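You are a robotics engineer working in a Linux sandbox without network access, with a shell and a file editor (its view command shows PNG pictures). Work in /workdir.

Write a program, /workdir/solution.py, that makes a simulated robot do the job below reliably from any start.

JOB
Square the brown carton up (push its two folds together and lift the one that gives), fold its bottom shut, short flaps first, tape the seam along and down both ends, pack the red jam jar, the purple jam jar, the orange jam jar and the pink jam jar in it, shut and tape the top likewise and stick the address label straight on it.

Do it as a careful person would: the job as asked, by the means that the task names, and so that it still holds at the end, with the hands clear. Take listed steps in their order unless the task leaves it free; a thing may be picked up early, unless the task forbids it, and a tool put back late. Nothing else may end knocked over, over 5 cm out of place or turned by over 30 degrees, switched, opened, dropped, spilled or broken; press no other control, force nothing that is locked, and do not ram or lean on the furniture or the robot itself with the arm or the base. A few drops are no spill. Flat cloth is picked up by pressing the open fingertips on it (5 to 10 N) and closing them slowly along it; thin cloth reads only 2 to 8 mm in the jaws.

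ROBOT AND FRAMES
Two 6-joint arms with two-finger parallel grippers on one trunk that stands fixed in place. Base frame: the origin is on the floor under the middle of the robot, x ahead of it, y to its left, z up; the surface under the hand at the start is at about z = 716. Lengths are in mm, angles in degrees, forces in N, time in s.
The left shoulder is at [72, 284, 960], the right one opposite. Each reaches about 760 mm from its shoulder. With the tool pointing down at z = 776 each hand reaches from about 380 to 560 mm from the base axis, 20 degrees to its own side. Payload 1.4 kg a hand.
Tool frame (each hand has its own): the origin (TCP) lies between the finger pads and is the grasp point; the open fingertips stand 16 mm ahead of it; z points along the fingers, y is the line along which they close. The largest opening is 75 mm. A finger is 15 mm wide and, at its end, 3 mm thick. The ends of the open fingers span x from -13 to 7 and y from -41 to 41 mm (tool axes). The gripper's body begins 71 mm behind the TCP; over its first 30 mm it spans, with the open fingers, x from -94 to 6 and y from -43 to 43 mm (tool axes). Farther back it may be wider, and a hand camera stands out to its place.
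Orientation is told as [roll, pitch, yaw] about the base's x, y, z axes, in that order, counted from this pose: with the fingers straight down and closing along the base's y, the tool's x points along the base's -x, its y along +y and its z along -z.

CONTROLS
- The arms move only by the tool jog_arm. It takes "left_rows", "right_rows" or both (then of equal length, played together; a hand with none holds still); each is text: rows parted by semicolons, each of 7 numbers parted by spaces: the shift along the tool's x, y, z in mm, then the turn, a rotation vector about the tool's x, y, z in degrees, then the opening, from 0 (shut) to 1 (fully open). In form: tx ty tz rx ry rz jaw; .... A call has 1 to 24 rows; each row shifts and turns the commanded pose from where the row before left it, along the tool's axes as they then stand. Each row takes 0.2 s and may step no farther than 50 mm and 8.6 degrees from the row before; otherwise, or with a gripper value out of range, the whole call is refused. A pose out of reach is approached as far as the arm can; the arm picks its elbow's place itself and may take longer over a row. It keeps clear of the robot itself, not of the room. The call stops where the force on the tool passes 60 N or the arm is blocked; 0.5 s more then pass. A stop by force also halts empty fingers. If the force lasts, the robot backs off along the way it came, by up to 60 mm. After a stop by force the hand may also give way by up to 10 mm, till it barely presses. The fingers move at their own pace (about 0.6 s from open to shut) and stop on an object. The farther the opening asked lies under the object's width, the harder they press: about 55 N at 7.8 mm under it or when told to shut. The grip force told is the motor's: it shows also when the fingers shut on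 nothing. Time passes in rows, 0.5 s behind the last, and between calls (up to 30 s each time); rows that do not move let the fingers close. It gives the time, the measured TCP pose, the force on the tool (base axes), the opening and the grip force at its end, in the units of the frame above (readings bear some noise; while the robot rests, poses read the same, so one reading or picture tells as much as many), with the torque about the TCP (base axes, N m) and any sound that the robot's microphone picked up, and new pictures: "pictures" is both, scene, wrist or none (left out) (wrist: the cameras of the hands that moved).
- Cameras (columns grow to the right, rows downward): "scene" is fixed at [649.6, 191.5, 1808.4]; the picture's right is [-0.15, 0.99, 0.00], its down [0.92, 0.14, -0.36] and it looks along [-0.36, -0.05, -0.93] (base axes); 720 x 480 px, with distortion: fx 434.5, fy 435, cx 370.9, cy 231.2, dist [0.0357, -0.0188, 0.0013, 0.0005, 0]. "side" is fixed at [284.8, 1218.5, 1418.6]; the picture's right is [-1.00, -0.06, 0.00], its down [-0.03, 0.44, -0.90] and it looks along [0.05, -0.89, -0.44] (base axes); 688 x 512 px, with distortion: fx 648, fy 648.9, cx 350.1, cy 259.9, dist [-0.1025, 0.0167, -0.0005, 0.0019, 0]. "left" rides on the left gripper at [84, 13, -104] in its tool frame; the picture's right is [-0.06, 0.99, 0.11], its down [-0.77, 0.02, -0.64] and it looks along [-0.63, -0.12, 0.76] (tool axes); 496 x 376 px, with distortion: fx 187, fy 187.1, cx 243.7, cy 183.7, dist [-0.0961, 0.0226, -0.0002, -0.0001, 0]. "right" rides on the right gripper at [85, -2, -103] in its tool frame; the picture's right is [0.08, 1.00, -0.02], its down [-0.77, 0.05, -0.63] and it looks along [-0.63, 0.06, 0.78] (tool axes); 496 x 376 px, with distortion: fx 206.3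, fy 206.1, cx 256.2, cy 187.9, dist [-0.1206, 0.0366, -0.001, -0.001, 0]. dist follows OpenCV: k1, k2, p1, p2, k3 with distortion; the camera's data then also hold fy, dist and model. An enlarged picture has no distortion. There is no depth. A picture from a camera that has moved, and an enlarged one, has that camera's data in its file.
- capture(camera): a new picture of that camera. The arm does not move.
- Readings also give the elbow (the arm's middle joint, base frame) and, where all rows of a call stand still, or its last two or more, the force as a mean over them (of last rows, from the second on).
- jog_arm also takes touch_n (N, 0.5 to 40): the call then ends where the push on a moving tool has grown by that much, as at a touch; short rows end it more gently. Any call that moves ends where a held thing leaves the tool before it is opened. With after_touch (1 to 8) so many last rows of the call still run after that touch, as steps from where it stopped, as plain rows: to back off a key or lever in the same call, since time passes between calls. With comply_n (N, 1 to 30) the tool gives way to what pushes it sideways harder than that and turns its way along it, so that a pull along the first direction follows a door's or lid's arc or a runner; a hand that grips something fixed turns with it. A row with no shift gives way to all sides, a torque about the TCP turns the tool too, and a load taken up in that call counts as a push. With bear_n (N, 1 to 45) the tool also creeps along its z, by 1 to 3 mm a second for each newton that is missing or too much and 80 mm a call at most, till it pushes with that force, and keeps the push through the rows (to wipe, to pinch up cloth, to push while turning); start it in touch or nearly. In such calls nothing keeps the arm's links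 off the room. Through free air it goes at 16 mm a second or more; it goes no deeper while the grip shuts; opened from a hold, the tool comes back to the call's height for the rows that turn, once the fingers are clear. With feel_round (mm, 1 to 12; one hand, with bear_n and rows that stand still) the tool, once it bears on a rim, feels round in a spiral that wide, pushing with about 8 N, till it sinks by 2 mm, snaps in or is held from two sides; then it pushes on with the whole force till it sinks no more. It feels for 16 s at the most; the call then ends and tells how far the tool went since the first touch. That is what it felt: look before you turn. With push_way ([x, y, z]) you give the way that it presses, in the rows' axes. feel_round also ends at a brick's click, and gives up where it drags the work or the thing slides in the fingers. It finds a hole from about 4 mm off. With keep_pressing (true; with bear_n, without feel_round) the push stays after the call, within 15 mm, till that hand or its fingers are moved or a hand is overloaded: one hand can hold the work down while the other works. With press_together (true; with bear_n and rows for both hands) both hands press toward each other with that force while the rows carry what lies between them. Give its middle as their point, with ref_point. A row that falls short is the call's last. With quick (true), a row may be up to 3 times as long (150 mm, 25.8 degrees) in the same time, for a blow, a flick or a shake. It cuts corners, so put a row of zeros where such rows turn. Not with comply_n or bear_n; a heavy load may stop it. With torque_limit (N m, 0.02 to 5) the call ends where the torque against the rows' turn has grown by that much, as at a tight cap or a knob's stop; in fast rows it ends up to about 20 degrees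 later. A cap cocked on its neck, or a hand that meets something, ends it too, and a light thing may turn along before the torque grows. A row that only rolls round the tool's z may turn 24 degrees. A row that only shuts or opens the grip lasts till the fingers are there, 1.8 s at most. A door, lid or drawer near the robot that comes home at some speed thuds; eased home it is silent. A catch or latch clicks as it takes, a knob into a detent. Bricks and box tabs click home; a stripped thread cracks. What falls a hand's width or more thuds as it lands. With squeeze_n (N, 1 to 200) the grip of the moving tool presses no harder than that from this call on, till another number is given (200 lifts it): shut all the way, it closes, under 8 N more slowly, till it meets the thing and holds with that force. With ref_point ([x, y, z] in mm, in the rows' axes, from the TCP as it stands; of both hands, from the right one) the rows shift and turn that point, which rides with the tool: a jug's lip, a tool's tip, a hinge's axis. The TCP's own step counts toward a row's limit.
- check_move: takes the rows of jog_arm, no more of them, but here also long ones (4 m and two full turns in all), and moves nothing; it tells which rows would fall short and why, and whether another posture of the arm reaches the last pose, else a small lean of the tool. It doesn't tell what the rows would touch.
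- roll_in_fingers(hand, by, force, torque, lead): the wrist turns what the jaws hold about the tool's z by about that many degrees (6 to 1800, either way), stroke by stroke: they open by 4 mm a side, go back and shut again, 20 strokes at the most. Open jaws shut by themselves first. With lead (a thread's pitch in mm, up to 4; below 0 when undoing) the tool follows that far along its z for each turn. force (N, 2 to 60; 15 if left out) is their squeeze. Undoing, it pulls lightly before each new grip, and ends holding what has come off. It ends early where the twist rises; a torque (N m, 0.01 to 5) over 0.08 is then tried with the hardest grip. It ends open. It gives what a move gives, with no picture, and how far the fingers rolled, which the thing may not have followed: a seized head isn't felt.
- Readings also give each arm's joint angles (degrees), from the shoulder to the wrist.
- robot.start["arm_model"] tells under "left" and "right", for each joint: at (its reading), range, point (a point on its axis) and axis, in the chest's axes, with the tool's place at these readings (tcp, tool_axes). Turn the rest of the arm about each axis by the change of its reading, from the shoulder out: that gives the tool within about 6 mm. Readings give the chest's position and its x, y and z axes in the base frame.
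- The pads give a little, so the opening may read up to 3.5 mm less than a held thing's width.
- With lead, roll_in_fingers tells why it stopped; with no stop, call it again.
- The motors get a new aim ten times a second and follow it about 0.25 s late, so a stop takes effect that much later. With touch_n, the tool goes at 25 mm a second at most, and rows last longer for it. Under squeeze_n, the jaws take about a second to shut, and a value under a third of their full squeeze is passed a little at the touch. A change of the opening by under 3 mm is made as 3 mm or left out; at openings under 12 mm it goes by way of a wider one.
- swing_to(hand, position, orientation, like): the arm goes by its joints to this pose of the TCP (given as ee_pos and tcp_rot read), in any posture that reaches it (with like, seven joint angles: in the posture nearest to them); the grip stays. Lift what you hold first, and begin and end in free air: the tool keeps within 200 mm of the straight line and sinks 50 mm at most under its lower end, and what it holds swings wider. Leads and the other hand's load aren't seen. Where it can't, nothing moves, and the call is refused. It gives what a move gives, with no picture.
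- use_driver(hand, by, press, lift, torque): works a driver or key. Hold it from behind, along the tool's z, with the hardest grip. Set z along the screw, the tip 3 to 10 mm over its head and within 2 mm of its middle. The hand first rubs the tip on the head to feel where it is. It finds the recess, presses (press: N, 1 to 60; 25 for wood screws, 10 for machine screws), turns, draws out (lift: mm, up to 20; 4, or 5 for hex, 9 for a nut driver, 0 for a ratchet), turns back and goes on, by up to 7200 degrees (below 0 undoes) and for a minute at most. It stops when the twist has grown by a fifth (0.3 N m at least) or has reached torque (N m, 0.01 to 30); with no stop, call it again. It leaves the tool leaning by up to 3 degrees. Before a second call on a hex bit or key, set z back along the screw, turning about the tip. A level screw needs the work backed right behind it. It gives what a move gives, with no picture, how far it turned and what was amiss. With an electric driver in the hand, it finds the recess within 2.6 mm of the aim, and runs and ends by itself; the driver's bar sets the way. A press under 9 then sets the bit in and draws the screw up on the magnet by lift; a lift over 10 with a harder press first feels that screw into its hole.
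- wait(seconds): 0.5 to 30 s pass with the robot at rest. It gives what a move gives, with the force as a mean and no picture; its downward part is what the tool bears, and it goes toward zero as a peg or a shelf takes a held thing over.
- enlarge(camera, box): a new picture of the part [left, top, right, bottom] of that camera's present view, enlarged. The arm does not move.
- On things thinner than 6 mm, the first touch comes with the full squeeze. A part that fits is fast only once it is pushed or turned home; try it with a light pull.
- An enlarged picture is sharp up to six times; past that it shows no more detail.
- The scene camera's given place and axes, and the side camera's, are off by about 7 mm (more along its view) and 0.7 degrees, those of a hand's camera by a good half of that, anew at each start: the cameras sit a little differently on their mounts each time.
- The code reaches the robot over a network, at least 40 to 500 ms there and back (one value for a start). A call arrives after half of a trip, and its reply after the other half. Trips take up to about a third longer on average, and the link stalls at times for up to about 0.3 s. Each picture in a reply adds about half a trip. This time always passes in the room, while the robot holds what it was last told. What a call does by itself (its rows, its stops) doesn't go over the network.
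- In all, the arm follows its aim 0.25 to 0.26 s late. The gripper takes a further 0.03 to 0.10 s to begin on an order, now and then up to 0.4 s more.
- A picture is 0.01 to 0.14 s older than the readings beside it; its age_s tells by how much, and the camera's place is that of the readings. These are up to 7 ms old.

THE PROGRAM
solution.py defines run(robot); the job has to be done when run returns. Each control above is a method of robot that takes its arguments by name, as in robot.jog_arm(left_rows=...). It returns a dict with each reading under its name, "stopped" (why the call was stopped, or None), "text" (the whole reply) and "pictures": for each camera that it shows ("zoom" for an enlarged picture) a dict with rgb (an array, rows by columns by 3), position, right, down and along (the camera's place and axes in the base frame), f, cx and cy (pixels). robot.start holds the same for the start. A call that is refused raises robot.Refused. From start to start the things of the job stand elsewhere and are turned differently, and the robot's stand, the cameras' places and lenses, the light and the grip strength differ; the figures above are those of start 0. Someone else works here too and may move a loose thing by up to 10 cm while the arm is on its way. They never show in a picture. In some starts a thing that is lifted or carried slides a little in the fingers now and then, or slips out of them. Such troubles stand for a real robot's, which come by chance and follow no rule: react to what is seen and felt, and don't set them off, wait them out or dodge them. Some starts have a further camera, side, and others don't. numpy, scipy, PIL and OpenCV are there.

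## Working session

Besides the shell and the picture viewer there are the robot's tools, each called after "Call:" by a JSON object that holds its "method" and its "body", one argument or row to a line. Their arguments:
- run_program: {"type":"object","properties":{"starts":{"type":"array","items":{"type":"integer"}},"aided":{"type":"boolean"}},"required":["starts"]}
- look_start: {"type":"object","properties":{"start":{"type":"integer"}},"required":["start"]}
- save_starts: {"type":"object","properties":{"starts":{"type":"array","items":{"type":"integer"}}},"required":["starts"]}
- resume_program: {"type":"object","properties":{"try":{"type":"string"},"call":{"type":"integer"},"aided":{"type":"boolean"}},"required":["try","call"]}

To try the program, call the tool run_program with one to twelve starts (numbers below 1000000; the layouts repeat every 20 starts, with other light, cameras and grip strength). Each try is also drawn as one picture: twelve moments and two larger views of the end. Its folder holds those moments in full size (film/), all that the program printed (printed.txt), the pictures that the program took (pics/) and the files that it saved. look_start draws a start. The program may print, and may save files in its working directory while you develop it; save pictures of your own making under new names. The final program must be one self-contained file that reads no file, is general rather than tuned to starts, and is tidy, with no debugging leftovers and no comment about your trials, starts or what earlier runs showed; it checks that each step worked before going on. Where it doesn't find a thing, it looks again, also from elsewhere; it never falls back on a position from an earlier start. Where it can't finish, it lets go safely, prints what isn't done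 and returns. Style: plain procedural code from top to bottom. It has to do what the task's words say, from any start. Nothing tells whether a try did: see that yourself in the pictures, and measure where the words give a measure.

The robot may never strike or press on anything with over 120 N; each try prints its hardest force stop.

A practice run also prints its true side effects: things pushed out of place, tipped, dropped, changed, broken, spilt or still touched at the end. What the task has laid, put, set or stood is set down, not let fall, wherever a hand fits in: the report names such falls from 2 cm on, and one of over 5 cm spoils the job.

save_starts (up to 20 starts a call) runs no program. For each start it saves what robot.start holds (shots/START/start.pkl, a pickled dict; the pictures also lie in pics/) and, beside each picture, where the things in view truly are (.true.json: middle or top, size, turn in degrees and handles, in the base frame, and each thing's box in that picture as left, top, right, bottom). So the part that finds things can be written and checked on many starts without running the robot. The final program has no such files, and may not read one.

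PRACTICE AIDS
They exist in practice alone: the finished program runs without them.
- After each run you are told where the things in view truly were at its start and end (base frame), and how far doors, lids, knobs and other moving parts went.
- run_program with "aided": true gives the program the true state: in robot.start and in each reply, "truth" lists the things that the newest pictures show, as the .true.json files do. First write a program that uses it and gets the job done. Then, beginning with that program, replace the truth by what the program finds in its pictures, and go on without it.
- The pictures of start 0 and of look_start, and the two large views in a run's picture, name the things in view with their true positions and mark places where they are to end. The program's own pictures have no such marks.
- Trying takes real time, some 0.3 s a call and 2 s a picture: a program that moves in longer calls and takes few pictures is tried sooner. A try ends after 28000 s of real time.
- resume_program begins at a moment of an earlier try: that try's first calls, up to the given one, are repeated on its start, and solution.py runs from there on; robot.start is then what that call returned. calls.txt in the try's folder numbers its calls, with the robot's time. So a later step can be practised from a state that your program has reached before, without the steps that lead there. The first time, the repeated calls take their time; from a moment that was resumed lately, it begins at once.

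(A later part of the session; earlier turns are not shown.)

```bash
cd /workdir && ls && wc -l src/* && cat src/a_arm.py src/b_motion.py
```

```text
__pycache__
dev
mk
out
pics
runs
shots
solution.py
src
start0
v
   202 src/a_arm.py
   317 src/b_motion.py
   427 src/c_vision.py
   154 src/d_survey.py
   140 src/e_plan.py
   164 src/f_square.py
   351 src/g_fold.py
   191 src/h_tape.py
   102 src/i_pack.py
   115 src/j_label.py
    91 src/k_job.py
  2254 total
"""Squares up a carton, tapes its bottom, packs four jam jars, tapes its top and sticks the label on."""
import itertools
import math
import re

import cv2
import numpy as np
from scipy.optimize import least_squares
from scipy.spatial.transform import Rotation

HANDS = ("left", "right")
X, Y, UP = np.eye(3)
S = {}      # what is known of the robot and the work


class Trouble(Exception):
    """A step that could not be done."""


# ---------------------------------------------------------------- geometry

def vec(*parts):
    return np.array(parts, float)


def norm(v):
    return np.linalg.norm(v, axis=-1)


def unit(v):
    return v / np.maximum(norm(v), 1e-9)[..., None]


def sin(angle):
    return np.sin(np.radians(angle))


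def cos(angle):
    return np.cos(np.radians(angle))


def atan(y, x):
    return np.degrees(np.arctan2(y, x))


def wrap(angle, period=360.0):
    return (angle + period / 2) % period - period / 2


def rotvec(R):
    return np.degrees(cv2.Rodrigues(R)[0].ravel())


def from_rotvec(v):
    return cv2.Rodrigues(np.radians(v))[0]


def turn(axis, angle):
    return from_rotvec(unit(axis) * angle)


def about(k, angles):
    """Rotations about the k-th axis, one for each angle."""
    R = np.zeros(np.shape(angles) + (3, 3))
    i, j, c, s = (k + 1) % 3, (k + 2) % 3, cos(angles), sin(angles)
    R[..., k, k], R[..., i, i], R[..., j, j], R[..., j, i], R[..., i, j] = 1, c, c, s, -s
    return R


def axes(z, x):
    """Tool axes with the fingers along z and the tool's x nearest to the given way."""
    z = unit(z)
    x = unit(x - z * (x @ z))
    return np.column_stack([x, np.cross(z, x), z])


def lean(way, angle, x):
    """Tool axes with the fingers turned by an angle from straight down toward a level way."""
    return axes(unit(way) * sin(angle) - UP * cos(angle), x)


def box_gap(spheres, middle, A, half):
    """The least distance from balls (x, y, z, radius) to a box."""
    d = np.abs((spheres[..., :3] - middle) @ A) - half
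    return (norm(np.maximum(d, 0)) + np.minimum(d.max(axis=-1), 0) - spheres[..., 3]).min(axis=-1)


def balls_gap(one, other):
    one, other = one[..., :, None, :], other[..., None, :, :]
    return (norm(one[..., :3] - other[..., :3]) - one[..., 3] - other[..., 3]).min(axis=(-1, -2))


# ---------------------------------------------------------------- the arms

DOWN_POSE = np.diag([-1.0, 1.0, -1.0])
BASE = {"left": vec(60, 300, 960), "right": vec(60, -300, 960)}
LOWEST, HIGHEST = vec(-140, -88, 16, -88, 2, -118), vec(140, 118, 175, 88, 178, 118)
SPRINGS = vec(80, 80, 80, 10, 10, 10)       # N m for a radian that a joint gives
FINGERTIP = vec(0, 0, 16)
BEAM = (vec(30, 0, 862), vec(140, 410, 32))
EMPTY = (np.zeros((0, 4)), 0 * UP, FINGERTIP)       # a hand's load: its balls, the force that bears it, and where
HAND_BALLS = np.array([(0, 0, 4, 10), (-10, 0, -20, 18), (-16, 0, -46, 23), (-48, 0, -44, 22), (-78, 0, -56, 22),
                       (-12, 26, -75, 19), (-12, -26, -75, 19), (-76, 26, -75, 19), (-76, -26, -75, 19),
                       (-44, 0, -105, 32), (-44, 0, -140, 31), (-44, 0, -172, 31),
                       (25, 0, -118, 10), (55, 0, -118, 10), (91, 0, -116, 22)], float)
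WRIST_BALLS = np.array([(68, 0, -4, 32), (67, 0, 20, 32), (27, 0, 60, 32), (0, 0, 74, 46)], float)
FOREARM_BALLS = np.array([(10, 0, 35, 38), (10, 0, 70, 33), (0, 0, 125, 39), (0, 40, 195, 40), (0, -40, 195, 40), (-48, 26, 233, 47), (-48, -26, 233, 47)], float)
ARM, LIMB = slice(19, 34), slice(34)        # which balls cover an arm without and with its hand


def other(hand):
    return HANDS[hand == "left"]


def joints(hand, p, R):
    """Joint angles for a tool pose; out of reach, the elbow is told beyond its limit."""
    origin, tilt = S["base"][hand]
    w = (p - 166.3 * R[..., 2] - 44 * R[..., 0] - origin) @ tilt
    swivel = atan(w[..., 1], w[..., 0])
    A = about(2, -swivel) @ tilt.T @ R
    pitch = atan(-A[..., 0, 2], -A[..., 2, 2])
    side = np.degrees(np.arcsin(np.clip(A[..., 1, 2], -1, 1)))
    B = DOWN_POSE @ about(0, -side) @ about(1, -pitch) @ A
    r, h = np.hypot(w[..., 0], w[..., 1]) - 20 + 74 * sin(pitch), w[..., 2] + 74 * cos(pitch)
    d = np.hypot(r, h)
    bend = np.degrees(np.arccos(np.clip((d * d - 264 ** 2 - 252.24 ** 2) / (2 * 264 * 252.24), -1, 1)))
    shoulder = atan(r, h) - atan(252.24 * sin(bend), 264 + 252.24 * cos(bend))
    elbow = bend + 13.76 - np.maximum(d - 516.24, 0) / 4
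    return np.stack([swivel, shoulder, elbow, 180 + pitch - shoulder - elbow, 90 - side, atan(B[..., 1, 0], B[..., 0, 0])], axis=-1)


def links(hand, q):
    """The elbow, and the places and axes of the forearm's end, the wrist and the tool."""
    origin, tilt = S["base"][hand]
    swivel = tilt @ about(2, q[..., 0])
    elbow = origin + 20 * swivel[..., 0] + 264 * (swivel @ about(1, q[..., 1]))[..., 2]
    F = swivel @ about(1, q[..., 1] + q[..., 2] - 180)
    knuckle, A = elbow + F @ vec(60, 0, -245), F @ about(1, q[..., 3])
    wrist = knuckle - 74 * A[..., 2]
    R = A @ about(0, 90 - q[..., 4]) @ DOWN_POSE @ about(2, q[..., 5])
    return elbow, (knuckle, F), (wrist, A), (wrist + 166.3 * R[..., 2] + 44 * R[..., 0], R)


def forward(hand, q):
    return links(hand, q)[3]


def margin(q):
    """Degrees left to the nearest joint limit."""
    return np.minimum(q - LOWEST, HIGHEST - q).min(axis=-1)


def carried(origin, A, local):
    """Balls (x, y, z, radius) given in a frame, told in the room's axes."""
    middles = origin[..., None, :] + local[:, :3] @ np.swapaxes(A, -1, -2)
    return np.concatenate([middles, np.broadcast_to(local[:, 3:], middles.shape[:-1] + (1,))], axis=-1)


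def balls(hand, q, jaw=0.0):
    """Balls that cover a hand, its arm, and what it holds."""
    elbow, forearm, wrist, tool = links(hand, q)
    spread = vec(0, 37 * jaw, 0, 0)
    parts = [carried(*tool, np.vstack([HAND_BALLS[:4] + spread, HAND_BALLS[:4] - spread, HAND_BALLS[4:]])),
             carried(*wrist, WRIST_BALLS), carried(*forearm, FOREARM_BALLS)]
    parts += [carried(elbow + t * (BASE[hand] - elbow), np.eye(3), vec(0, 0, 0, 44)[None]) for t in (0.2, 0.4, 0.6, 0.8)]
    return np.concatenate(parts + [carried(*tool, S["load"][hand][0])], axis=-2)


def jacobian(hand, q, at):
    """Metres for a radian that a point of the tool moves with each joint."""
    p, R = forward(hand, q[..., None, :] + 0.01 * np.eye(7, 6))
    point = p + R @ at
    return (point[..., :6, :] - point[..., 6:, :]) / 1000 / math.radians(0.01)


def give(hand, q, push, at):
    """By how much the soft joints give when a point of the tool pushes with a force."""
    return np.degrees(jacobian(hand, q, at) @ push / SPRINGS)


def misread(hand, q):
    """By how much the joints' true angles differ from the motors': an offset, and the play that the arm's weight takes up."""
    _, (knuckle, _), (wrist, A), (p, R) = links(hand, q)
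    palm = p + R @ vec(-36, 0, -100)
    levers = [(np.cross(UP, palm - hinge) * axis).sum(axis=-1) for hinge, axis in ((knuckle, A[..., 1]), (wrist, -A[..., 0]), (wrist, R[..., 2]))]
    return S["offsets"][hand] + 0.25 * np.tanh(np.stack(levers, axis=-1) / vec(10, 12, 6)) @ np.eye(6)[3:]


def rectified(hand, p, R):
    """A pose told by the robot, moved along with the arm's true base."""
    origin, tilt = S["base"][hand]
    return origin + tilt @ (p - BASE[hand]), tilt @ R


def motor_angles(hand):
    R = Rotation.from_euler("xyz", S["reading"][hand + "_tcp_rot"], degrees=True).as_matrix() @ DOWN_POSE
    return joints(hand, *rectified(hand, vec(*S["reading"][hand + "_ee_pos"]), R))


def posture(hand):
    q = motor_angles(hand)
    return q + misread(hand, q)


def pose(hand):
    return forward(hand, posture(hand))


def fingertip(hand, at=FINGERTIP):
    p, R = pose(hand)
    return p + R @ at


def opening(hand):
    return S["reading"][hand + "_finger_gap"]


def felt(hand, at=FINGERTIP):
    """The force with which a point of the tool pushes, from how far the joints give."""
    q = posture(hand)
    return np.linalg.lstsq(jacobian(hand, q, at) / SPRINGS[:, None], np.radians(S["aim"][hand][:6] - q), rcond=None)[0]


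# ---------------------------------------------------------------- moving

def strides(hand, track, step, degrees):
    """How many rows each piece of a track of joint angles needs."""
    p, R = forward(hand, track[:, :6])
    turned = np.degrees(np.arccos(np.clip(((R[1:] * R[:-1]).sum(axis=(1, 2)) - 1) / 2, -1, 1)))
    return np.maximum(norm(np.diff(p, axis=0)) / step, turned / degrees)


def between(track, places):
    return np.column_stack([np.interp(places, range(len(track)), column) for column in track.T])


def allowance(hand, q):
    """What to add to true joint angles to have the motors' aims."""
    return give(hand, q, *S["load"][hand][1:]) - misread(hand, q)


def in_rows(tracks):
    """Tracks cut into steps that fit a row, each with the motors' aims put before it."""
    full = {}
    for hand, track in tracks.items():
        track = np.vstack([S["aim"][hand], track])
        motors = np.clip(track[:, :6] + allowance(hand, track[:, :6]), LOWEST, HIGHEST)
        full[hand] = np.column_stack([np.vstack([S["sent"][hand], motors[1:]]), track])
    counts = np.ceil(np.max([strides(hand, track, 48, 8.3) for hand, track in full.items()], axis=0) + 1e-6)
    places = np.concatenate([i + np.arange(1, n + 1) / n for i, n in enumerate(counts)])
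    check_tracks(full)  #DEV
    return {hand: between(track, places) for hand, track in full.items()}


def play(robot, tracks, or_less=False):
    """Plays tracks of true joint angles and openings. It goes on past a few rows that fall only a little short."""
    shortfall = 0.0
    while min(map(len, tracks.values())):
        tracks = in_rows(tracks)
        done, stop, missed = send(robot, {hand: np.array_split(track, math.ceil(len(track) / 24))[0] for hand, track in tracks.items()})
        shortfall += missed
        if shortfall > 40 and not or_less:
            raise Trouble(stop)
        if shortfall > 40:
            return
        tracks = {hand: track[done:, 6:] for hand, track in tracks.items()}


def send(robot, tracks):
    """Makes one call and keeps count of where the motors were sent. Tells how many rows ran, what stopped them, and how badly."""
    rows = {}
    for hand, track in tracks.items():
        p, R = forward(hand, np.vstack([S["sent"][hand], track[:, :6]]))
        steps = [(*(p[i + 1] - p[i]) @ R[i], *rotvec(R[i].T @ R[i + 1]), jaw) for i, jaw in enumerate(track[:, 12])]
        rows[hand + "_rows"] = ";".join(" ".join("%.4f" % number for number in step) for step in steps)
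    S["reading"] = reply = robot.jog_arm(**rows)
    S["heard"] += re.findall(r"\w+", reply.get("heard") or "")
    short = {hand: reply[key] for hand in HANDS for key in reply if key.startswith(hand + " hand out of reach")}
    stop, missed = reply["stopped"] or " ".join(short.values()), math.inf if reply["stopped"] else 4.0 * len(short)
    row = re.search(r"row (\d+)", stop)
    for hand, track in tracks.items():
        track = track[:max(int(row.group(1)), 1)] if row else track
        (a, b), (A, B) = forward(hand, np.vstack([S["sent"][hand], track[:, :6]])[-2:])
        S["sent"][hand], S["aim"][hand] = np.split(track[-1], [6])
        missing = re.search(r"short by ([\d.]+) mm and ([\d.]+)", short.get(hand, ""))
        if missing:
            length, angle = map(float, missing.groups())
            S["sent"][hand] = joints(hand, b + unit(a - b) * length, B @ turn(rotvec(B.T @ A), angle))
            missed += length + angle
        if "measured one" in stop:
            S["sent"][hand] = motor_angles(hand)
        if missing or reply["stopped"]:
            S["unsure"].add(hand)
            take_aim(hand, track[-1, 12])
    after_call(reply)  #DEV
    return len(track), stop, missed


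def take_aim(hand, jaw):
    """Goes on from where the motors were last sent."""
    S["aim"][hand] = np.r_[S["sent"][hand] - allowance(hand, S["sent"][hand]), jaw]


def renew_aim(robot, hand):
    """Tells an arm in free air its whole pose, since after a stop the count of its steps is no longer exact."""
    (origin, tilt), (p, R) = S["base"][hand], forward(hand, S["sent"][hand])
    orientation = Rotation.from_matrix(tilt.T @ R @ DOWN_POSE).as_euler("xyz", degrees=True)
    try:
        S["reading"] = robot.swing_to(hand=hand, position=(BASE[hand] + (p - origin) @ tilt).tolist(), orientation=orientation.tolist(),
                                      like=S["reading"][hand + "_joint angles"])
        S["unsure"].discard(hand)
    except robot.Refused as refusal:
        print("The %s arm keeps its count for now: %s" % (hand, refusal))


def named(left, right):
    return {hand: part for hand, part in zip(HANDS, (left, right)) if part is not None}


def off_beam(hand, q, jaw):
    return box_gap(balls(hand, np.array([q, q + allowance(hand, q)]), jaw or 0.0), *beam(hand)).min(axis=0) / 2 - 1


def arms_gap(postures):
    """The room between the arms as their control reckons it; it lets the hands themselves come close."""
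    one, two = (balls(hand, q + allowance(hand, q), jaw) - (*S["base"][hand][0] - BASE[hand], 0) for hand, q, jaw in postures)
    return np.minimum(balls_gap(one[..., ARM, :], two[..., LIMB, :]), balls_gap(one[..., LIMB, :], two[..., ARM, :]))


def leaned_off(R, wanted):
    """Tool axes near R at which nothing that is wanted is below zero."""
    nudges = np.array([about(k, angle) for k, angle in ((0, 0.1), (1, 0.1), (2, 0.1), (2, 0))])
    for _ in range(40):
        lack = (np.minimum(wanted(nudges @ R), 0) ** 2).sum(axis=1)
        if lack[3] < 0.5:
            break
        R = turn(lack[3] - lack[:3], 1.0) @ R
    leaned(DEV["hand"], _)  #DEV
    return R


def state_of(hand, way, beside=None):
    """Joint angles and opening for a waypoint (position, axes, opening); an opening of None stays as it is.
    The tool leans about its fingertips where it has to, to keep off the beam and off the other arm in a given state."""
    jaw = S["aim"][hand][6] if way[2] is None else way[2]

    def solved(R):
        return np.clip(joints(hand, way[0] + (way[1] - R) @ FINGERTIP, R), LOWEST - 4, HIGHEST + 4)

    def wanted(R):
        q = solved(R)
        if beside is None or hand in S["taken"]:
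            return off_beam(hand, q, jaw)[:, None]
        return np.column_stack([off_beam(hand, q, jaw), arms_gap([(hand, q, jaw), (other(hand), beside[:6], beside[6])]) / 2 - 7])

    DEV["hand"] = hand  #DEV
    return np.r_[solved(leaned_off(way[1], wanted)), jaw]


def move(robot, left=None, right=None, step=15.0, degrees=6.0, or_less=False):
    """Moves the hands together along straight lines through their waypoints."""
    ways = {hand: way if isinstance(way, list) else [way] for hand, way in named(left, right).items()}
    states, starts, tracks = dict(S["aim"]), dict(S["aim"]), {hand: [] for hand in ways}
    for i in range(max(map(len, ways.values()))):
        pairs = {}
        for hand, way in ways.items():
            p, R, jaw = way[min(i, len(way) - 1)]
            pairs[hand] = np.array([starts[hand], state_of(hand, (p, R, starts[hand][6] if jaw is None else jaw))])
            starts[hand] = pairs[hand][1]
        n = math.ceil(max(strides(hand, pair, step, degrees)[0] for hand, pair in pairs.items()) + 1e-6)
        for k, (hand, pair) in itertools.product(np.arange(1, n + 1) / n, pairs.items()):
            (a, b), (A, B) = forward(hand, pair[:, :6])
            states[hand] = state_of(hand, (a + (b - a) * k, A @ from_rotvec(rotvec(A.T @ B) * k), pair[1, 6]), states[other(hand)])
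            tracks[hand].append(states[hand])
    play(robot, tracks, or_less)


def grip(robot, left=None, right=None):
    play(robot, {hand: [np.r_[S["aim"][hand][:6], jaw]] for hand, jaw in named(left, right).items()})


def beam(hand):
    """A box round the robot's beam, both where it is and where an arm's control takes it to be."""
    shift = S["base"][hand][0] - BASE[hand] if hand else 0 * X
    return BEAM[0] + shift / 2, np.eye(3), BEAM[1] + np.abs(shift) / 2


def room(spheres, hand=None, but=()):
    """The distances from balls to the table, the robot's beam and each known thing."""
    boxes = [beam(hand)] + [box for name, parts in S["things"].items() if name not in but for box in parts]
    return np.array([(spheres[..., 2] - spheres[..., 3]).min(axis=-1) - S["table"]] + [box_gap(spheres, *box) for box in boxes])


def stays_clear(gaps, spheres, distance=22):
    """Whether a way keeps a good distance from everything, except near ends that lie closer."""
    gone = np.r_[0, np.cumsum(norm(np.diff(spheres[..., :3], axis=0)).max(axis=1))]
    asked = np.minimum(np.minimum(gaps[..., :1] + gone / 8, gaps[..., -1:] + (gone[-1] - gone) / 8) - 3, distance)
    return (gaps >= asked).all()


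def route(hand, start, goal, beside=None, distance=22):
    """Postures between which the arm can swing freely from start to goal, or None."""
    jaw = max(start[6], goal[6])

    def gaps(spheres):
        return room(spheres, hand) if beside is None else np.vstack([room(spheres, hand), balls_gap(spheres, beside) - 15])

    def free(a, b):
        spheres = balls(hand, np.linspace(a, b, 3 + int(np.abs(b - a).max() / 2))[:, :6], jaw)
        return stays_clear(gaps(spheres), spheres, distance)

    if free(start, goal):
        return np.array([start, goal])
    chance = np.random.default_rng(0)
    nodes = start + (goal - start) * chance.uniform(-0.3, 1.3, (500, 1)).clip(0, 1)
    nodes[:, :6] += chance.normal(size=(500, 6)) * chance.uniform(3, 35, (500, 1))
    p, R = forward(hand, np.array([start, goal])[:, :6])
    nodes[:8, :6] = np.vstack([joints(hand, p + UP * rise, R) for rise in (40, 80, 130, 200)])
    nodes[8:10, :6] = [(end[0], 10, 70, 60, 90, end[5]) for end in (start, goal)]
    kept = (margin(nodes[:, :6]) > 5) & (gaps(balls(hand, nodes[:, :6], jaw)).min(axis=0) > distance)
    nodes, plain = np.vstack([start, goal, nodes[kept][:200]]), 2 + kept[:10].sum()
    length = norm((nodes[:, None] - nodes)[..., :6] * vec(1.5, 1.5, 1.2, 1, 1, 0.7)) + 10
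    length[:plain, :plain] *= 0.6
    cost, paths, offers = {0: 0.0}, {0: [0]}, np.full(length.shape, np.inf)
    offers[0, 2:] = (length[0] + 1.5 * length[1])[2:]
    for _ in range(1200):
        i, j = np.unravel_index(offers.argmin(), offers.shape)
        if np.isinf(offers[i, j]):
            break
        offers[i, j] = np.inf
        if free(nodes[i], nodes[j]):
            cost[j], paths[j] = cost[i] + length[i, j], paths[i] + [j]
            if free(nodes[j], goal):
                return nodes[paths[j] + [1]]
            offers[j] = cost[j] + length[j] + 1.5 * length[1]
            offers[:, [1, *paths]] = np.inf
    return route(hand, start, goal, beside, distance - 12) if distance > 0 else None


def follow(robot, routes, step):
    """Plays routes of equal length at an even pace."""
    spent = np.r_[0, np.cumsum(np.max([strides(h, r, step, 7.5) for h, r in routes.items()], axis=0) + 1e-6)]
    places = np.interp(np.linspace(0, spent[-1], 1 + math.ceil(spent[-1]))[1:], spent, range(len(spent)))
    play(robot, {hand: between(track, places) for hand, track in routes.items()})
    for hand in S["unsure"] & set(routes):
        renew_aim(robot, hand)


def evenly(postures):
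    gone = np.r_[0, np.cumsum(norm(np.diff(postures, axis=0)) + 1e-6)]
    return between(postures, np.interp(np.linspace(0, gone[-1], 120), gone, range(len(gone))))


def swing(robot, left=None, right=None, step=42.0):
    """Takes the hands through free air to a waypoint each, round all known things and each other."""
    goals = {hand: state_of(hand, way) for hand, way in named(left, right).items()}
    if len(goals) == 2:
        routes = {hand: route(hand, S["aim"][hand], goal) for hand, goal in goals.items()}
        if all(found is not None for found in routes.values()):
            routes = {hand: evenly(found) for hand, found in routes.items()}
            spheres = [balls(hand, track[:, :6], track[:, 6].max()) for hand, track in routes.items()]
            if stays_clear(balls_gap(*spheres) - 15, np.concatenate(spheres, axis=1)):
                return follow(robot, routes, step)
    for order in (list(goals), list(goals)[::-1])[:len(goals)]:
        states, routes = dict(S["aim"]), {}
        for hand in order:
            still = states[other(hand)]
            routes[hand] = route(hand, states[hand], goals[hand], balls(other(hand), still[:6], still[6]))
            states[hand] = goals[hand]
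        if all(found is not None for found in routes.values()):
            for hand in order:
                follow(robot, {hand: evenly(routes[hand])}, step)
            return
    raise Trouble("no free way for the arm")


SPARE = vec(5, 5, 14, 6, 12, 4)


def slack(q):
    """For each joint, the degrees left to its limits beyond what is kept spare."""
    return np.minimum(q - LOWEST - SPARE, HIGHEST - q - SPARE.clip(0, 8))


def tip(hand, point, R, jaw=None, push=0 * UP, at=FINGERTIP):
    """A waypoint that puts a point of the hand at a place, pushing with a force. The tool leans off R if the reach or the beam needs it."""
    def postures(R):
        q = joints(hand, point - R @ at, R)
        return q, q + give(hand, q, push, at)

    def wanted(R):
        q, asked = postures(R)
        return np.column_stack([slack(q), margin(asked + allowance(hand, asked)) - 2, off_beam(hand, asked, jaw) - 2])

    DEV["hand"] = hand  #DEV
    return (*forward(hand, postures(leaned_off(R, wanted))[1]), jaw)


def outward(hand, point):
    """Tool axes that lean away from the arm's base, the more the farther off a point is."""
    way = (point - BASE[hand]) * (1, 1, 0)
    return lean(way, np.interp(norm(way), (400, 600), (0, 30)), -way)


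def aside(hand, jaw=None):
    """A waypoint beside the robot, out of the cameras' way."""
    return (*forward(hand, vec(80 if hand == "left" else -80, 0, 90, 65, 90, 0)), jaw)


def wake(robot):
    S.update(reading=robot.start, heard=[], things={}, table=718.0, aim={}, taken={}, unsure=set())
    S["base"] = {hand: (BASE[hand], np.eye(3)) for hand in HANDS}
    S["offsets"] = {hand: np.zeros(6) for hand in HANDS}
    S["mount"] = {camera: np.zeros(6) for camera in (*HANDS, "scene")}
    S["load"] = {hand: EMPTY for hand in HANDS}
    S["sent"] = {hand: motor_angles(hand) for hand in HANDS}
    S["tint"] = {}
    for hand in HANDS:
        take_aim(hand, min(opening(hand) / 75, 1.0))
```

```bash
cd /workdir && cat src/e_plan.py
```

```text
# ---------------------------------------------------------------- holds, and places that leave room for them

def hold(hand, point, R, jaw=0.0, push=0 * UP, at=FINGERTIP):
    """What a hand is to do, told in the axes of the thing that it works on."""
    return hand, point, R, jaw, push, at


def shifted(holds, by, back=0.0):
    """Holds moved aside and drawn back along the fingers, without their push."""
    return [hold(hand, point + by - back * R[:, 2], R, jaw, at=at) for hand, point, R, jaw, _, at in holds]


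def opposed(left, right, squeeze):
    """Two holds that also squeeze along the level line between them."""
    line = unit((right[1] - left[1]) * (1, 1, 0)) * squeeze
    return [(*one[:4], one[4] + side * line, one[5]) for one, side in ((left, 1), (right, -1))]


ROOM = (0 * X, np.eye(3))


def moved(frame, holds):
    """Holds on a thing, told in the axes in which its frame is."""
    origin, A = frame
    return [(hand, origin + A @ point, A @ R, jaw, A @ push, at) for hand, point, R, jaw, push, at in holds]


def waypoints(frame, holds):
    ways = {}
    for one in moved(frame, holds):
        ways.setdefault(one[0], []).append(tip(*one))
    return ways


def reach(robot, frame, holds, **options):
    """Swings the hands to a hold each."""
    swing(robot, **{hand: way[0] for hand, way in waypoints(frame, holds).items()}, **options)


def work(robot, frame, *stages, step=12.0, **options):
    """Moves the hands through their holds, stage by stage."""
    move(robot, **waypoints(frame, sum(stages, [])), step=step, **options)


def lag_of(frame, one):
    """How far a hand has yet to go to a hold."""
    return one[1] - (fingertip(one[0], one[5]) - frame[0]) @ frame[1]


def home_in(robot, frame, holds, touch=0 * X, step=8.0, **options):
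    """Moves a hand through holds and on, till it has made up its lag behind the last one.
    Gives the frame, moved to where the hand met the thing in the direction of a touch."""
    hand, point, R, jaw, push, at = holds[-1]
    work(robot, frame, holds, step=step, **options)
    lead = 0 * X
    for _ in range(4):
        lag = lag_of(frame, holds[-1])
        met = touch * (lag @ touch)
        log("   lag", fm(lag))  #DEV
        if norm(lag) > 45:
            break
        if norm(lag - met) < 6:
            return frame[0] - frame[1] @ met, frame[1]
        lead = lead + 0.8 * (lag - met)
        work(robot, frame, [hold(hand, point + lead, R, jaw, push, at)], step=step)
    if norm(lag - met) > 15:
        raise Trouble("the hand is held back")
    return frame[0] - frame[1] @ met, frame[1]


def approach(robot, frame, holds, locate):
    """Brings the hands near a thing and looks again from there, till it has stayed where it was. Gives its frame."""
    for _ in range(4):
        reach(robot, frame, holds)
        before, frame = frame, locate(robot)
        if norm(frame[0] - before[0]) < 10 and norm(rotvec(before[1].T @ frame[1])) < 6:
            reach(robot, frame, holds)
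            return frame
    raise Trouble("the thing does not stay in its place")


def take_up(frame, holds, spheres, weight=0.0, middle=FINGERTIP):
    """Notes what a hand has taken with a hold: its balls and middle in the tool's axes, and where it can be put back."""
    hand = holds[0][0]
    S["load"][hand], S["taken"][hand] = (spheres, weight * UP, middle), moved(frame, holds)


def let_loose(hand):
    S["load"][hand] = EMPTY
    S["taken"].pop(hand, None)


def sweep(first, last, step=8):
    return np.linspace(first, last, 2 + int(abs(last - first) / step))


def grid(*ranges):
    return np.stack(np.meshgrid(*ranges, indexing="ij"), axis=-1).reshape(-1, len(ranges)).astype(float)


def placed(places, local):
    """Balls given in a thing's own axes, for each x, y and yaw of it on the table."""
    return carried(places * (1, 1, 0) + UP * S["table"], about(2, places[..., 2]), local)


def best_place(places, bulk, stages, but=(), cost=0.0):
    """The place of a thing that leaves most room round its bulk and for the hands at the stages of a step, and that room.
    Degrees to a joint's limit count like millimetres."""
    A, spheres = about(2, places[:, 2]), placed(places, bulk)

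    def postures(hand, point, R, jaw, push, at):
        q = joints(hand, places * (1, 1, 0) + UP * S["table"] + A @ (point - R @ at), A @ R)
        return hand, q, q + give(hand, q, push * UP, at), jaw

    stages = [[postures(*one) for one in stage] for stage in stages]
    least = np.vstack([room(spheres, None, but)[1:], (on_map(S["on table"], spheres) + 6 * bulk[:, 2]).min(axis=1),
                       *[slack(q).min(axis=1) + 20 for stage in stages for _, _, q, _ in stage]]).min(axis=0).clip(None, 30)
    checked = np.zeros(len(places), bool)
    while not checked[best := (least - cost).argmax()]:
        some = np.argsort(np.where(checked, np.inf, cost - least))[:60]
        checked[some] = True
        for stage in stages:
            arms, asked = [balls(hand, q[some], jaw) for hand, q, _, jaw in stage], [(hand, q[some], jaw) for hand, _, q, jaw in stage]
            gaps = [room(arm, None, but)[2:] for arm in arms] + [box_gap(balls(*one), *beam(one[0])) + 15 for one in asked]
            gaps += [balls_gap(*arms) + 14, arms_gap(asked)] if len(arms) == 2 else []
            least[some] = np.vstack([least[some], *gaps]).min(axis=0)
    return places[best], least[best]


def ease(holds, but=("carton",)):
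    """The least room that holds, told in the room's axes, leave the hands."""
    arms = [(hand, joints(hand, point - R @ at, R), jaw) for hand, point, R, jaw, _, at in holds]
    return min(min(slack(q).min() + 20, room(balls(hand, q, jaw), hand, but)[1:].min() + 10) for hand, q, jaw in arms)


def easiest(options, stages_of, enough=25):
    """The first option whose stages leave the hands enough room, or else most."""
    return max(options, key=lambda option: min(ease(sum(stages_of(option), [])), enough))
```

```bash
cd /workdir && cat src/g_fold.py
```

```text
# ---------------------------------------------------------------- standing the carton up

# A standing carton's frame lies at its middle, with x along the seam, away from the robot. The flaps that are up count as the top ones.
ON_FLAPS, ON_BOTTOM, HALF_BULK, PINCH_HIGH = HALF_HIGH + FLAP, HALF_HIGH + CARD, vec(104, 79, 125), 102


def resting(middle, turned, skew, below, above):
    """The numbers of a carton with its middle at a place."""
    numbers = np.r_[0, 0, 0, turned, skew, np.full(4, below), above]
    numbers[PLACE] = middle - carton_slabs(numbers)[0][:4].mean(axis=0)
    return numbers


def carton_frame():
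    return carton_slabs(S["carton"])[0][:4].mean(axis=0), about(2, S["carton"][YAW])


def see_standing(robot, cameras=HANDS, free=None, others=()):
    taped = S["carton"][BOTTOM][0] > 45
    doubt = np.r_[20, 20, 1.0 * taped, 10, 1.5 * taped, 0, 1 if taped else 12, np.zeros(4), np.full(4, 4)]
    see_carton(robot, doubt, cameras, cameras if free is None else free, others)
    return carton_frame()


def watch_carton(robot, hands=HANDS):
    swing(robot, **{hand: watching(hand, carton_frame()[0]) for hand in hands})


def flap_pinch(hand, end, slant, jaw, skew=90.0):
    """A hand's fingers astride the upright short flap at the far (1) or the near (-1) end, slanting in from the hand's side."""
    side, A = (1 if hand == "left" else -1), about(2, 90 - skew)
    point = end * HALF_LONG * X + side * 15 * A[:, 1] + PINCH_HIGH * UP
    return [hold(hand, point, A @ lean(-side * Y, slant, side * Y), jaw, at=0 * X)]


def pinch_flap(robot, hand):
    grip(robot, **{hand: 0.0})
    if opening(hand) < 1.0:
        raise Trouble("the flap was missed")


SLANTS = (52, 60, 44, 68, 36)


def uprighting(hand, askew):
    """The frames through which the carton goes from lying to standing, told by the short wall that a hand holds.
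    A pinch that comes askew by some degrees first turns the carton on the table."""
    wall, W, _ = (part[3 if hand == "left" else 1] for part in carton_slabs(S["carton"]))
    B = np.column_stack([W[:, 2], -W[:, 0], -W[:, 1]]) @ about(1, askew)
    wall, (goal, E) = wall - PINCH_HIGH * (W[:, 1] + B[:, 2]), lying(S["spot"] - (0, 0, 10), ON_FLAPS)
    frames = [(wall + HALF_LONG * B[:, 0], B)]
    for part in np.linspace(0, 1, 13):
        A = from_rotvec(rotvec(E @ B.T) * part) @ B
        middle = wall + (goal - HALF_LONG * E[:, 0] - wall) * part + HALF_LONG * A[:, 0]
        middle[2] = S["table"] + np.interp(part, (0, 0.5, 1), (8, 25, 16)) + np.abs(A[2]) @ HALF_BULK
        frames.append((middle, A))
    return frames + [(middle - 14 * UP, A)]


def stand_up(robot):
    """Takes the squared carton by a bottom flap and stands it on its top flaps."""
    def merit(option):
        hand, slant, askew = option
        frames, bulk = uprighting(hand, askew)[::2], grid(*np.linspace(-HALF_BULK, HALF_BULK, 5).T, [0])
        gap = min(room(carried(*frame, bulk), None, ("carton",))[1:].min() for frame in frames)
        return min(ease([moved(frame, flap_pinch(hand, -1, slant, 0.8))[0] for frame in frames]), 20) + min(gap, 10) / 2 - askew / 3

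    hand, slant, askew = max([(hand, slant, askew) for hand in HANDS[::-1] for slant in SLANTS for askew in range(0, 30, 5)], key=merit)
    log("pinch", hand, slant, askew, round(merit((hand, slant, askew)) + askew / 3))  #DEV
    around, pinch = (flap_pinch(hand, -1, slant, jaw) for jaw in (0.8, 0.0))
    swing(robot, **{other(hand): aside(other(hand))})
    approach(robot, uprighting(hand, askew)[0], shifted(around, 0, 70), lambda robot: see_lying(robot) and uprighting(hand, askew)[0])
    frames = uprighting(hand, askew)
    work(robot, frames[0], shifted(around, 0, 70), around)
    pinch_flap(robot, hand)
    peek(robot, "pinched")  #DEV
    work(robot, ROOM, *[moved(frame, pinch) for frame in frames[1:]], step=15)
    peek(robot, "stood")  #DEV
    grip(robot, **{hand: 0.8})
    work(robot, frames[-1], shifted(around, 30 * UP, 45))
    side = 1 if hand == "left" else -1
    note_carton(resting(lying(S["spot"], ON_FLAPS)[0], (S["spot"][2] - 6 - 6 * side, 90, 0), 94 - 6 * side, 0, -17 * vec(1 + side, 0, 1 - side, 0)))


def wall_clamp(x, z, squeeze, out=0.0, bearing=0.0):
    """Fingertips on both long walls, between which the carton can swing."""
    return opposed(hold("left", vec(x, 78.5 + out, z), lean(vec(0.3, -1, 0), 48, -X), 0.0, UP * bearing),
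                   hold("right", vec(x, -78.5 - out, z), lean(vec(0.3, 1, 0), 48, -X), 0.0, UP * bearing), squeeze)


def move_by_flaps(robot, goal):
    """Takes the open carton by both short flaps, squares it and stands it at a goal."""
    frame, skew = carton_frame(), S["carton"][SKEW]
    grasps = [(hand, end, easiest(SLANTS, lambda slant: [moved(at, flap_pinch(hand, end, slant, 0.8, skew)) for at in (frame, goal)]))
              for hand, end in zip(HANDS, (1, -1))]

    def pinches(jaw, skew):
        return sum((flap_pinch(*grasp, jaw, skew) for grasp in grasps), [])

    frame = approach(robot, frame, shifted(pinches(0.8, skew), 35 * UP, 45), see_standing)
    work(robot, frame, pinches(0.8, skew))
    grip(robot, 0.0, 0.0)
    peek(robot, "both")  #DEV
    work(robot, ROOM, moved(frame, shifted(pinches(0.0, skew), 10 * UP)), moved(goal, shifted(pinches(0.0, 90 - 0.8 * (skew - 90)), 10 * UP)),
         moved(goal, shifted(pinches(0.0, 90), 10 * UP) + pinches(0.0, 90)), degrees=4)
    peek(robot, "trued")  #DEV
    grip(robot, 0.6, 0.6)
    work(robot, goal, shifted(pinches(0.6, 90), 35 * UP, 45))


def move_by_walls(robot, goal):
    reach(robot, carton_frame(), wall_clamp(0, 30, 0, 40))
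    work(robot, carton_frame(), wall_clamp(0, 10, 0, 15), wall_clamp(0, 10, 0), wall_clamp(0, 10, 4))
    work(robot, goal, wall_clamp(0, 10, 4), wall_clamp(0, 10, 0), wall_clamp(0, 30, 0, 40))


def set_right(robot):
    """Stands the carton square on the spot where it is worked on."""
    for _ in range(4):
        watch_carton(robot)
        middle, upright = see_standing(robot)[0], flap(NEAR) < 10
        goal = lying(S["spot"], middle[2] - S["table"])
        off = max(norm(middle - goal[0]) / 16, abs(S["carton"][YAW] - S["spot"][2]) / 5, upright * abs(S["carton"][SKEW] - 90) / 3)
        if off < (1 if upright else 1.5):
            return
        (move_by_flaps if upright else move_by_walls)(robot, goal)
        note_carton(resting(goal[0], (S["spot"][2], 90, 0), 90, S["carton"][BOTTOM][0], S["carton"][TOP]))
    raise Trouble("the carton does not stand square")


# ---------------------------------------------------------------- folding

ALL = LEFT, FAR, RIGHT, NEAR = [0, 1, 2, 3]
SHORT_HINGE = 44.4
ELASTIC = 14.0      # degrees that a flap folds before its crease yields


def flap_push(hand, hinge, out, angle, radius, R, force, jaw=0.0, at=FINGERTIP):
    """A finger on the outside of a flap that is folded in by an angle."""
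    along, normal = UP * cos(angle) - out * sin(angle), out * cos(angle) + UP * sin(angle)
    return hold(hand, hinge + along * radius + normal * 3 + UP * 2 * sin(angle), R, jaw, -force * normal, at)


def pushing(one, push):
    return (*one[:4], push, one[5])


def bearing_down(one):
    """A hold whose push also bears down a little, so that the carton neither tips nor slides."""
    return pushing(one, one[4] - 0.3 * norm(one[4][:2]) * UP)


def far_pinch(jaw, force=0.0):
    return hold("left", vec(HALF_LONG, 10, SHORT_HINGE + 58), lean(-Y, 28, Y), jaw, -UP * force)


def near_folder(angle, force, radius=66, jaw=0.0):
    return flap_push("right", vec(-HALF_LONG, -14, SHORT_HINGE), -X, angle, radius, lean(vec(1, 0.4, 0), 35, -Y), force, jaw, vec(0, -39 * jaw, 16))


def near_holder(angle, force):
    """The right hand with one finger on the near short flap and the other before the near wall, which keeps the carton from sliding."""
    return near_folder(angle, force, 28, 0.55)


def far_folder(angle, force, radius=66):
    """The open left hand with one finger on the far short flap."""
    return bearing_down(flap_push("left", vec(HALF_LONG, 10, SHORT_HINGE), X, angle, radius, lean(-Y, 28, Y), force, 1.0, vec(0, 40, 16)))


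def both_holder(force):
    """The open left hand with a finger on each short flap."""
    return hold("left", vec(0, 10, SHORT_HINGE + 2), lean(-Y, 28, Y), 1.0, -UP * force)


def right_bender(angle, jaw, force=0.0):
    """The right hand's fingers astride the near end of the right long flap, turning with it."""
    A = about(0, -angle)
    return [hold("right", vec(-77, -HALF_SHORT, HALF_HIGH) + 54 * A[:, 2], A @ lean(X, 60, -X), jaw, -UP * force, 0 * X)]


def right_folder(angle, force, radius=50, x=0.0):
    way = vec(0.3, 1, 0)
    return bearing_down(flap_push("right", vec(x, -HALF_SHORT, HALF_HIGH), -Y, angle, radius, lean(way, 39, way), force))


def left_folder(angle, force):
    return bearing_down(flap_push("left", vec(0, HALF_SHORT, HALF_HIGH), Y, angle, np.interp(angle, (-30, 10, 90), (53, 59, 56)), lean(-Y, 37, -X), force))


def seam_holder(force, angle=90.0):
    """The right hand's fingers over the edge of the right long flap; when it is shut, they lie across the seam."""
    return [right_folder(angle, force, 87, 30)]


def side_holder(force):
    return [right_folder(90, force, 27)]


def sprung(angles):
    """Where flaps come to rest after they have been folded to some angles."""
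    return np.minimum(angles, np.maximum(0.7 * (angles - ELASTIC), 0))


def flap(which):
    return S["carton"][TOP][which]


def with_flap(which, angle):
    numbers = S["carton"].copy()
    numbers[TOP][which] = angle
    return numbers


def note_flap(which, angle):
    note_carton(with_flap(which, angle))


def see_flaps(robot):
    """Finds where each flap has come to rest after the hands have let go."""
    watch_carton(robot)
    see_standing(robot, others=[with_flap(ALL, sprung(flap(ALL)))])
    for which in (LEFT, RIGHT, FAR, NEAR):
        see_standing(robot, others=[with_flap(which, angle) for angle in (0, 25, 50, -25)])


def is_shut(robot):
    """Whether the flaps, all folded by now, stay down without the hands."""
    watch_carton(robot)
    see_standing(robot, others=[with_flap([LEFT, RIGHT], sprung(90))])
    return flap(ALL).min() > 75


def fold(robot, frame, anchor, folder, which, goal, force):
    """Folds a flap to an angle while the other hand holds the carton, pushing harder or softer as the flap lags or leads."""
    def pair(angle):
        pusher = folder(angle, np.interp(angle, (rest, yielding), (0, force)))
        return opposed(anchor, pushing(pusher, pusher[4] * UP), max(pusher[4] @ inward, 0))

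    upright, shut, rest, yielding = folder(0, 0)[1], folder(90, 0)[1], flap(which), max(flap(which), 0) / 0.7 + ELASTIC
    inward, hinge = unit((shut - upright) * (1, 1, 0)), vec(*upright[:2], shut[2])
    angles = [rest] + [angle for angle in (24, 58) if yielding < angle < goal - 15] + [goal]
    for first, last in zip(angles, angles[1:]):
        way = sweep(first, last, 4)
        for _ in range(4):
            work(robot, frame, *map(pair, way))
            finger = upright - lag_of(frame, folder(0, 0)) + lag_of(frame, anchor) * (1, 1, 0) - hinge
            lag = last - atan(finger @ inward, finger[2])
            tell_fold(robot, frame, pair(last)[::-1], last, force, lag)  #DEV
            force, way = np.clip(force + lag * (0.08 + 0.12 * sin(last) ** 2), 2, 10), [last]
            if lag < 9:
                break
        if not -22 < lag < 16:
            raise Trouble("the flap does not fold")
        note_flap(which, last - lag)


def crease_near_flap(robot):
    """Holds the carton by the far short flap, folds the near one and lets both go."""
    ready = [far_pinch(0.7)] + shifted([near_folder(flap(NEAR), 0)], -30 * X)
    frame = approach(robot, carton_frame(), shifted(ready, 55 * UP), see_standing)
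    work(robot, frame, ready)
    pinch_flap(robot, "left")
    fold(robot, frame, far_pinch(0.0, 6), near_folder, NEAR, 92, 5)
    work(robot, frame, [near_folder(80, 1), near_folder(65, 0)], shifted([near_folder(55, 0)], vec(-6, 0, 8)), [far_pinch(0.0)], step=8)
    grip(robot, 1.0)
    note_flap(NEAR, sprung(flap(NEAR)))


def fold_short_flaps(robot):
    """Holds the carton by the near short flap and folds the far one. The open left hand is left holding both down."""
    ready = shifted([far_folder(flap(FAR), 0)], 10 * X) + shifted([near_holder(60, 0)], vec(-6, 0, 8))
    if flap(NEAR) < 40:
        crease_near_flap(robot)
    else:
        approach(robot, carton_frame(), shifted(ready, 70 * UP), see_standing)
    frame, radius = carton_frame(), 62
    work(robot, frame, ready, [near_holder(65, 0), near_holder(75, 3), near_holder(90, 6)], step=8)
    peek(robot, "near")  #DEV
    note_flap(NEAR, 90)
    fold(robot, frame, near_holder(90, 6), far_folder, FAR, 90, 4.5)
    for tries_left in (3, 2, 1, 0):
        frame = see_standing(robot, ())
        off = abs(lag_of(frame, both_holder(0))[0])
        log("off", round(lag_of(frame, both_holder(0))[0]))  #DEV
        if off < 6.5:
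            break
        if off > 25 or not tries_left:
            raise Trouble("the fingers do not come down on both short flaps")
        work(robot, frame, [far_folder(angle, 0) for angle in (80, 60, 45)], [far_folder(angle, max(angle - 55, 0) / 10, radius) for angle in sweep(45, 90)])
        radius -= lag_of(frame, both_holder(0))[0]
    work(robot, frame, [both_holder(4), both_holder(6), near_holder(90, 2), near_holder(90, 0)], shifted([near_holder(90, 0)], vec(-30, 0, 110)))
    peek(robot, "short")  #DEV


def bend_long_flap(robot, frame):
    """Breaks the right long flap's stiff crease by turning it between the fingers, which does not shove the carton."""
    reach(robot, frame, shifted(right_bender(flap(RIGHT), 0.6), 0, 60))
    work(robot, frame, right_bender(flap(RIGHT), 0.6))
    pinch_flap(robot, "right")
    work(robot, frame, *[right_bender(angle, 0.0, 5) for angle in sweep(flap(RIGHT), 46)], right_bender(26, 0.0), degrees=4)
    grip(robot, right=0.5)
    work(robot, frame, shifted(right_bender(26, 0.5), 0, 60))
    note_flap(RIGHT, sprung(46))
    peek(robot, "bent")  #DEV


def trap_short_flaps(robot):
    """Folds the right long flap over the short ones while the left hand draws out from under it."""
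    frame = see_standing(robot, ("right",))
    if flap(RIGHT) < 16:
        bend_long_flap(robot, frame)
    reach(robot, frame, shifted([right_folder(flap(RIGHT), 0)], vec(0, -30, 30)))
    work(robot, frame, shifted([right_folder(flap(RIGHT), 0)], -15 * Y))
    holding = shifted([both_holder(0)], -lag_of(frame, both_holder(0)) * X)
    fold(robot, frame, pushing(*holding, -6.5 * UP), right_folder, RIGHT, 66, 8.5)
    work(robot, frame, [pushing(*holding, -6.5 * UP), pushing(right_folder(66, 0), -12 * UP)])
    work(robot, frame, shifted(holding, vec(0, 22, 54)), shifted(holding, vec(0, 60, 120)), shifted([left_folder(flap(LEFT), 0)], vec(0, 40, 60)),
         [pushing(right_folder(angle, 0), -12 * UP) for angle in (68, 76, 90)], step=15)
    peek(robot, "out")  #DEV


def fold_flaps(robot):
    """Folds the short flaps, and the long ones over them. The right hand is left holding the seam shut."""
    if flap(RIGHT) < 40:
        fold_short_flaps(robot)
        trap_short_flaps(robot)
    else:
        approach(robot, carton_frame(), shifted([left_folder(flap(LEFT), 0), right_folder(45, 0)], 25 * UP, 45), see_standing)
        work(robot, carton_frame(), [pushing(right_folder(angle, 0), (45 - angle) / 4.5 * UP) for angle in sweep(45, 90)])
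    frame = carton_frame()
    log("flat", fm(lag_of(frame, right_folder(90, 0))))  #DEV
    if abs(lag_of(frame, right_folder(90, 0))[2]) > 12:
        raise Trouble("the long flap has slipped from the finger")
    note_flap([FAR, RIGHT, NEAR], 90)
    frame = see_standing(robot, ("left",))
    reach(robot, frame, shifted([left_folder(flap(LEFT), 0)], vec(0, 40, 60)))
    work(robot, frame, shifted([left_folder(flap(LEFT), 0)], 25 * Y), [right_folder(90, 14)])
    fold(robot, frame, right_folder(90, 14), left_folder, LEFT, 88, 6.5 if abs(flap(LEFT)) < 20 else 4)
    work(robot, frame, [left_folder(90, 11), right_folder(90, 9)])
    note_flap(ALL, 90)
    robot.wait(seconds=6)
    frame = see_standing(robot, ())
    work(robot, frame, *[shifted([right_folder(angle, 0)], UP * (90 - angle) / 3) for angle in (75, 60, 45)], shifted(seam_holder(0, 45), 8 * UP),
         *[seam_holder((angle - 50) / 8, angle) for angle in sweep(50, 90)], seam_holder(16))
    if max(abs(lag_of(frame, one)[2]) for one in seam_holder(0) + [left_folder(90, 0)]) > 12:
        raise Trouble("the long flaps do not lie flat")
    work(robot, frame, [left_folder(90, 0)], shifted([left_folder(90, 0)], vec(0, 60, 70)), step=15)
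    peek(robot, "held", ("scene", "left"))  #DEV
```

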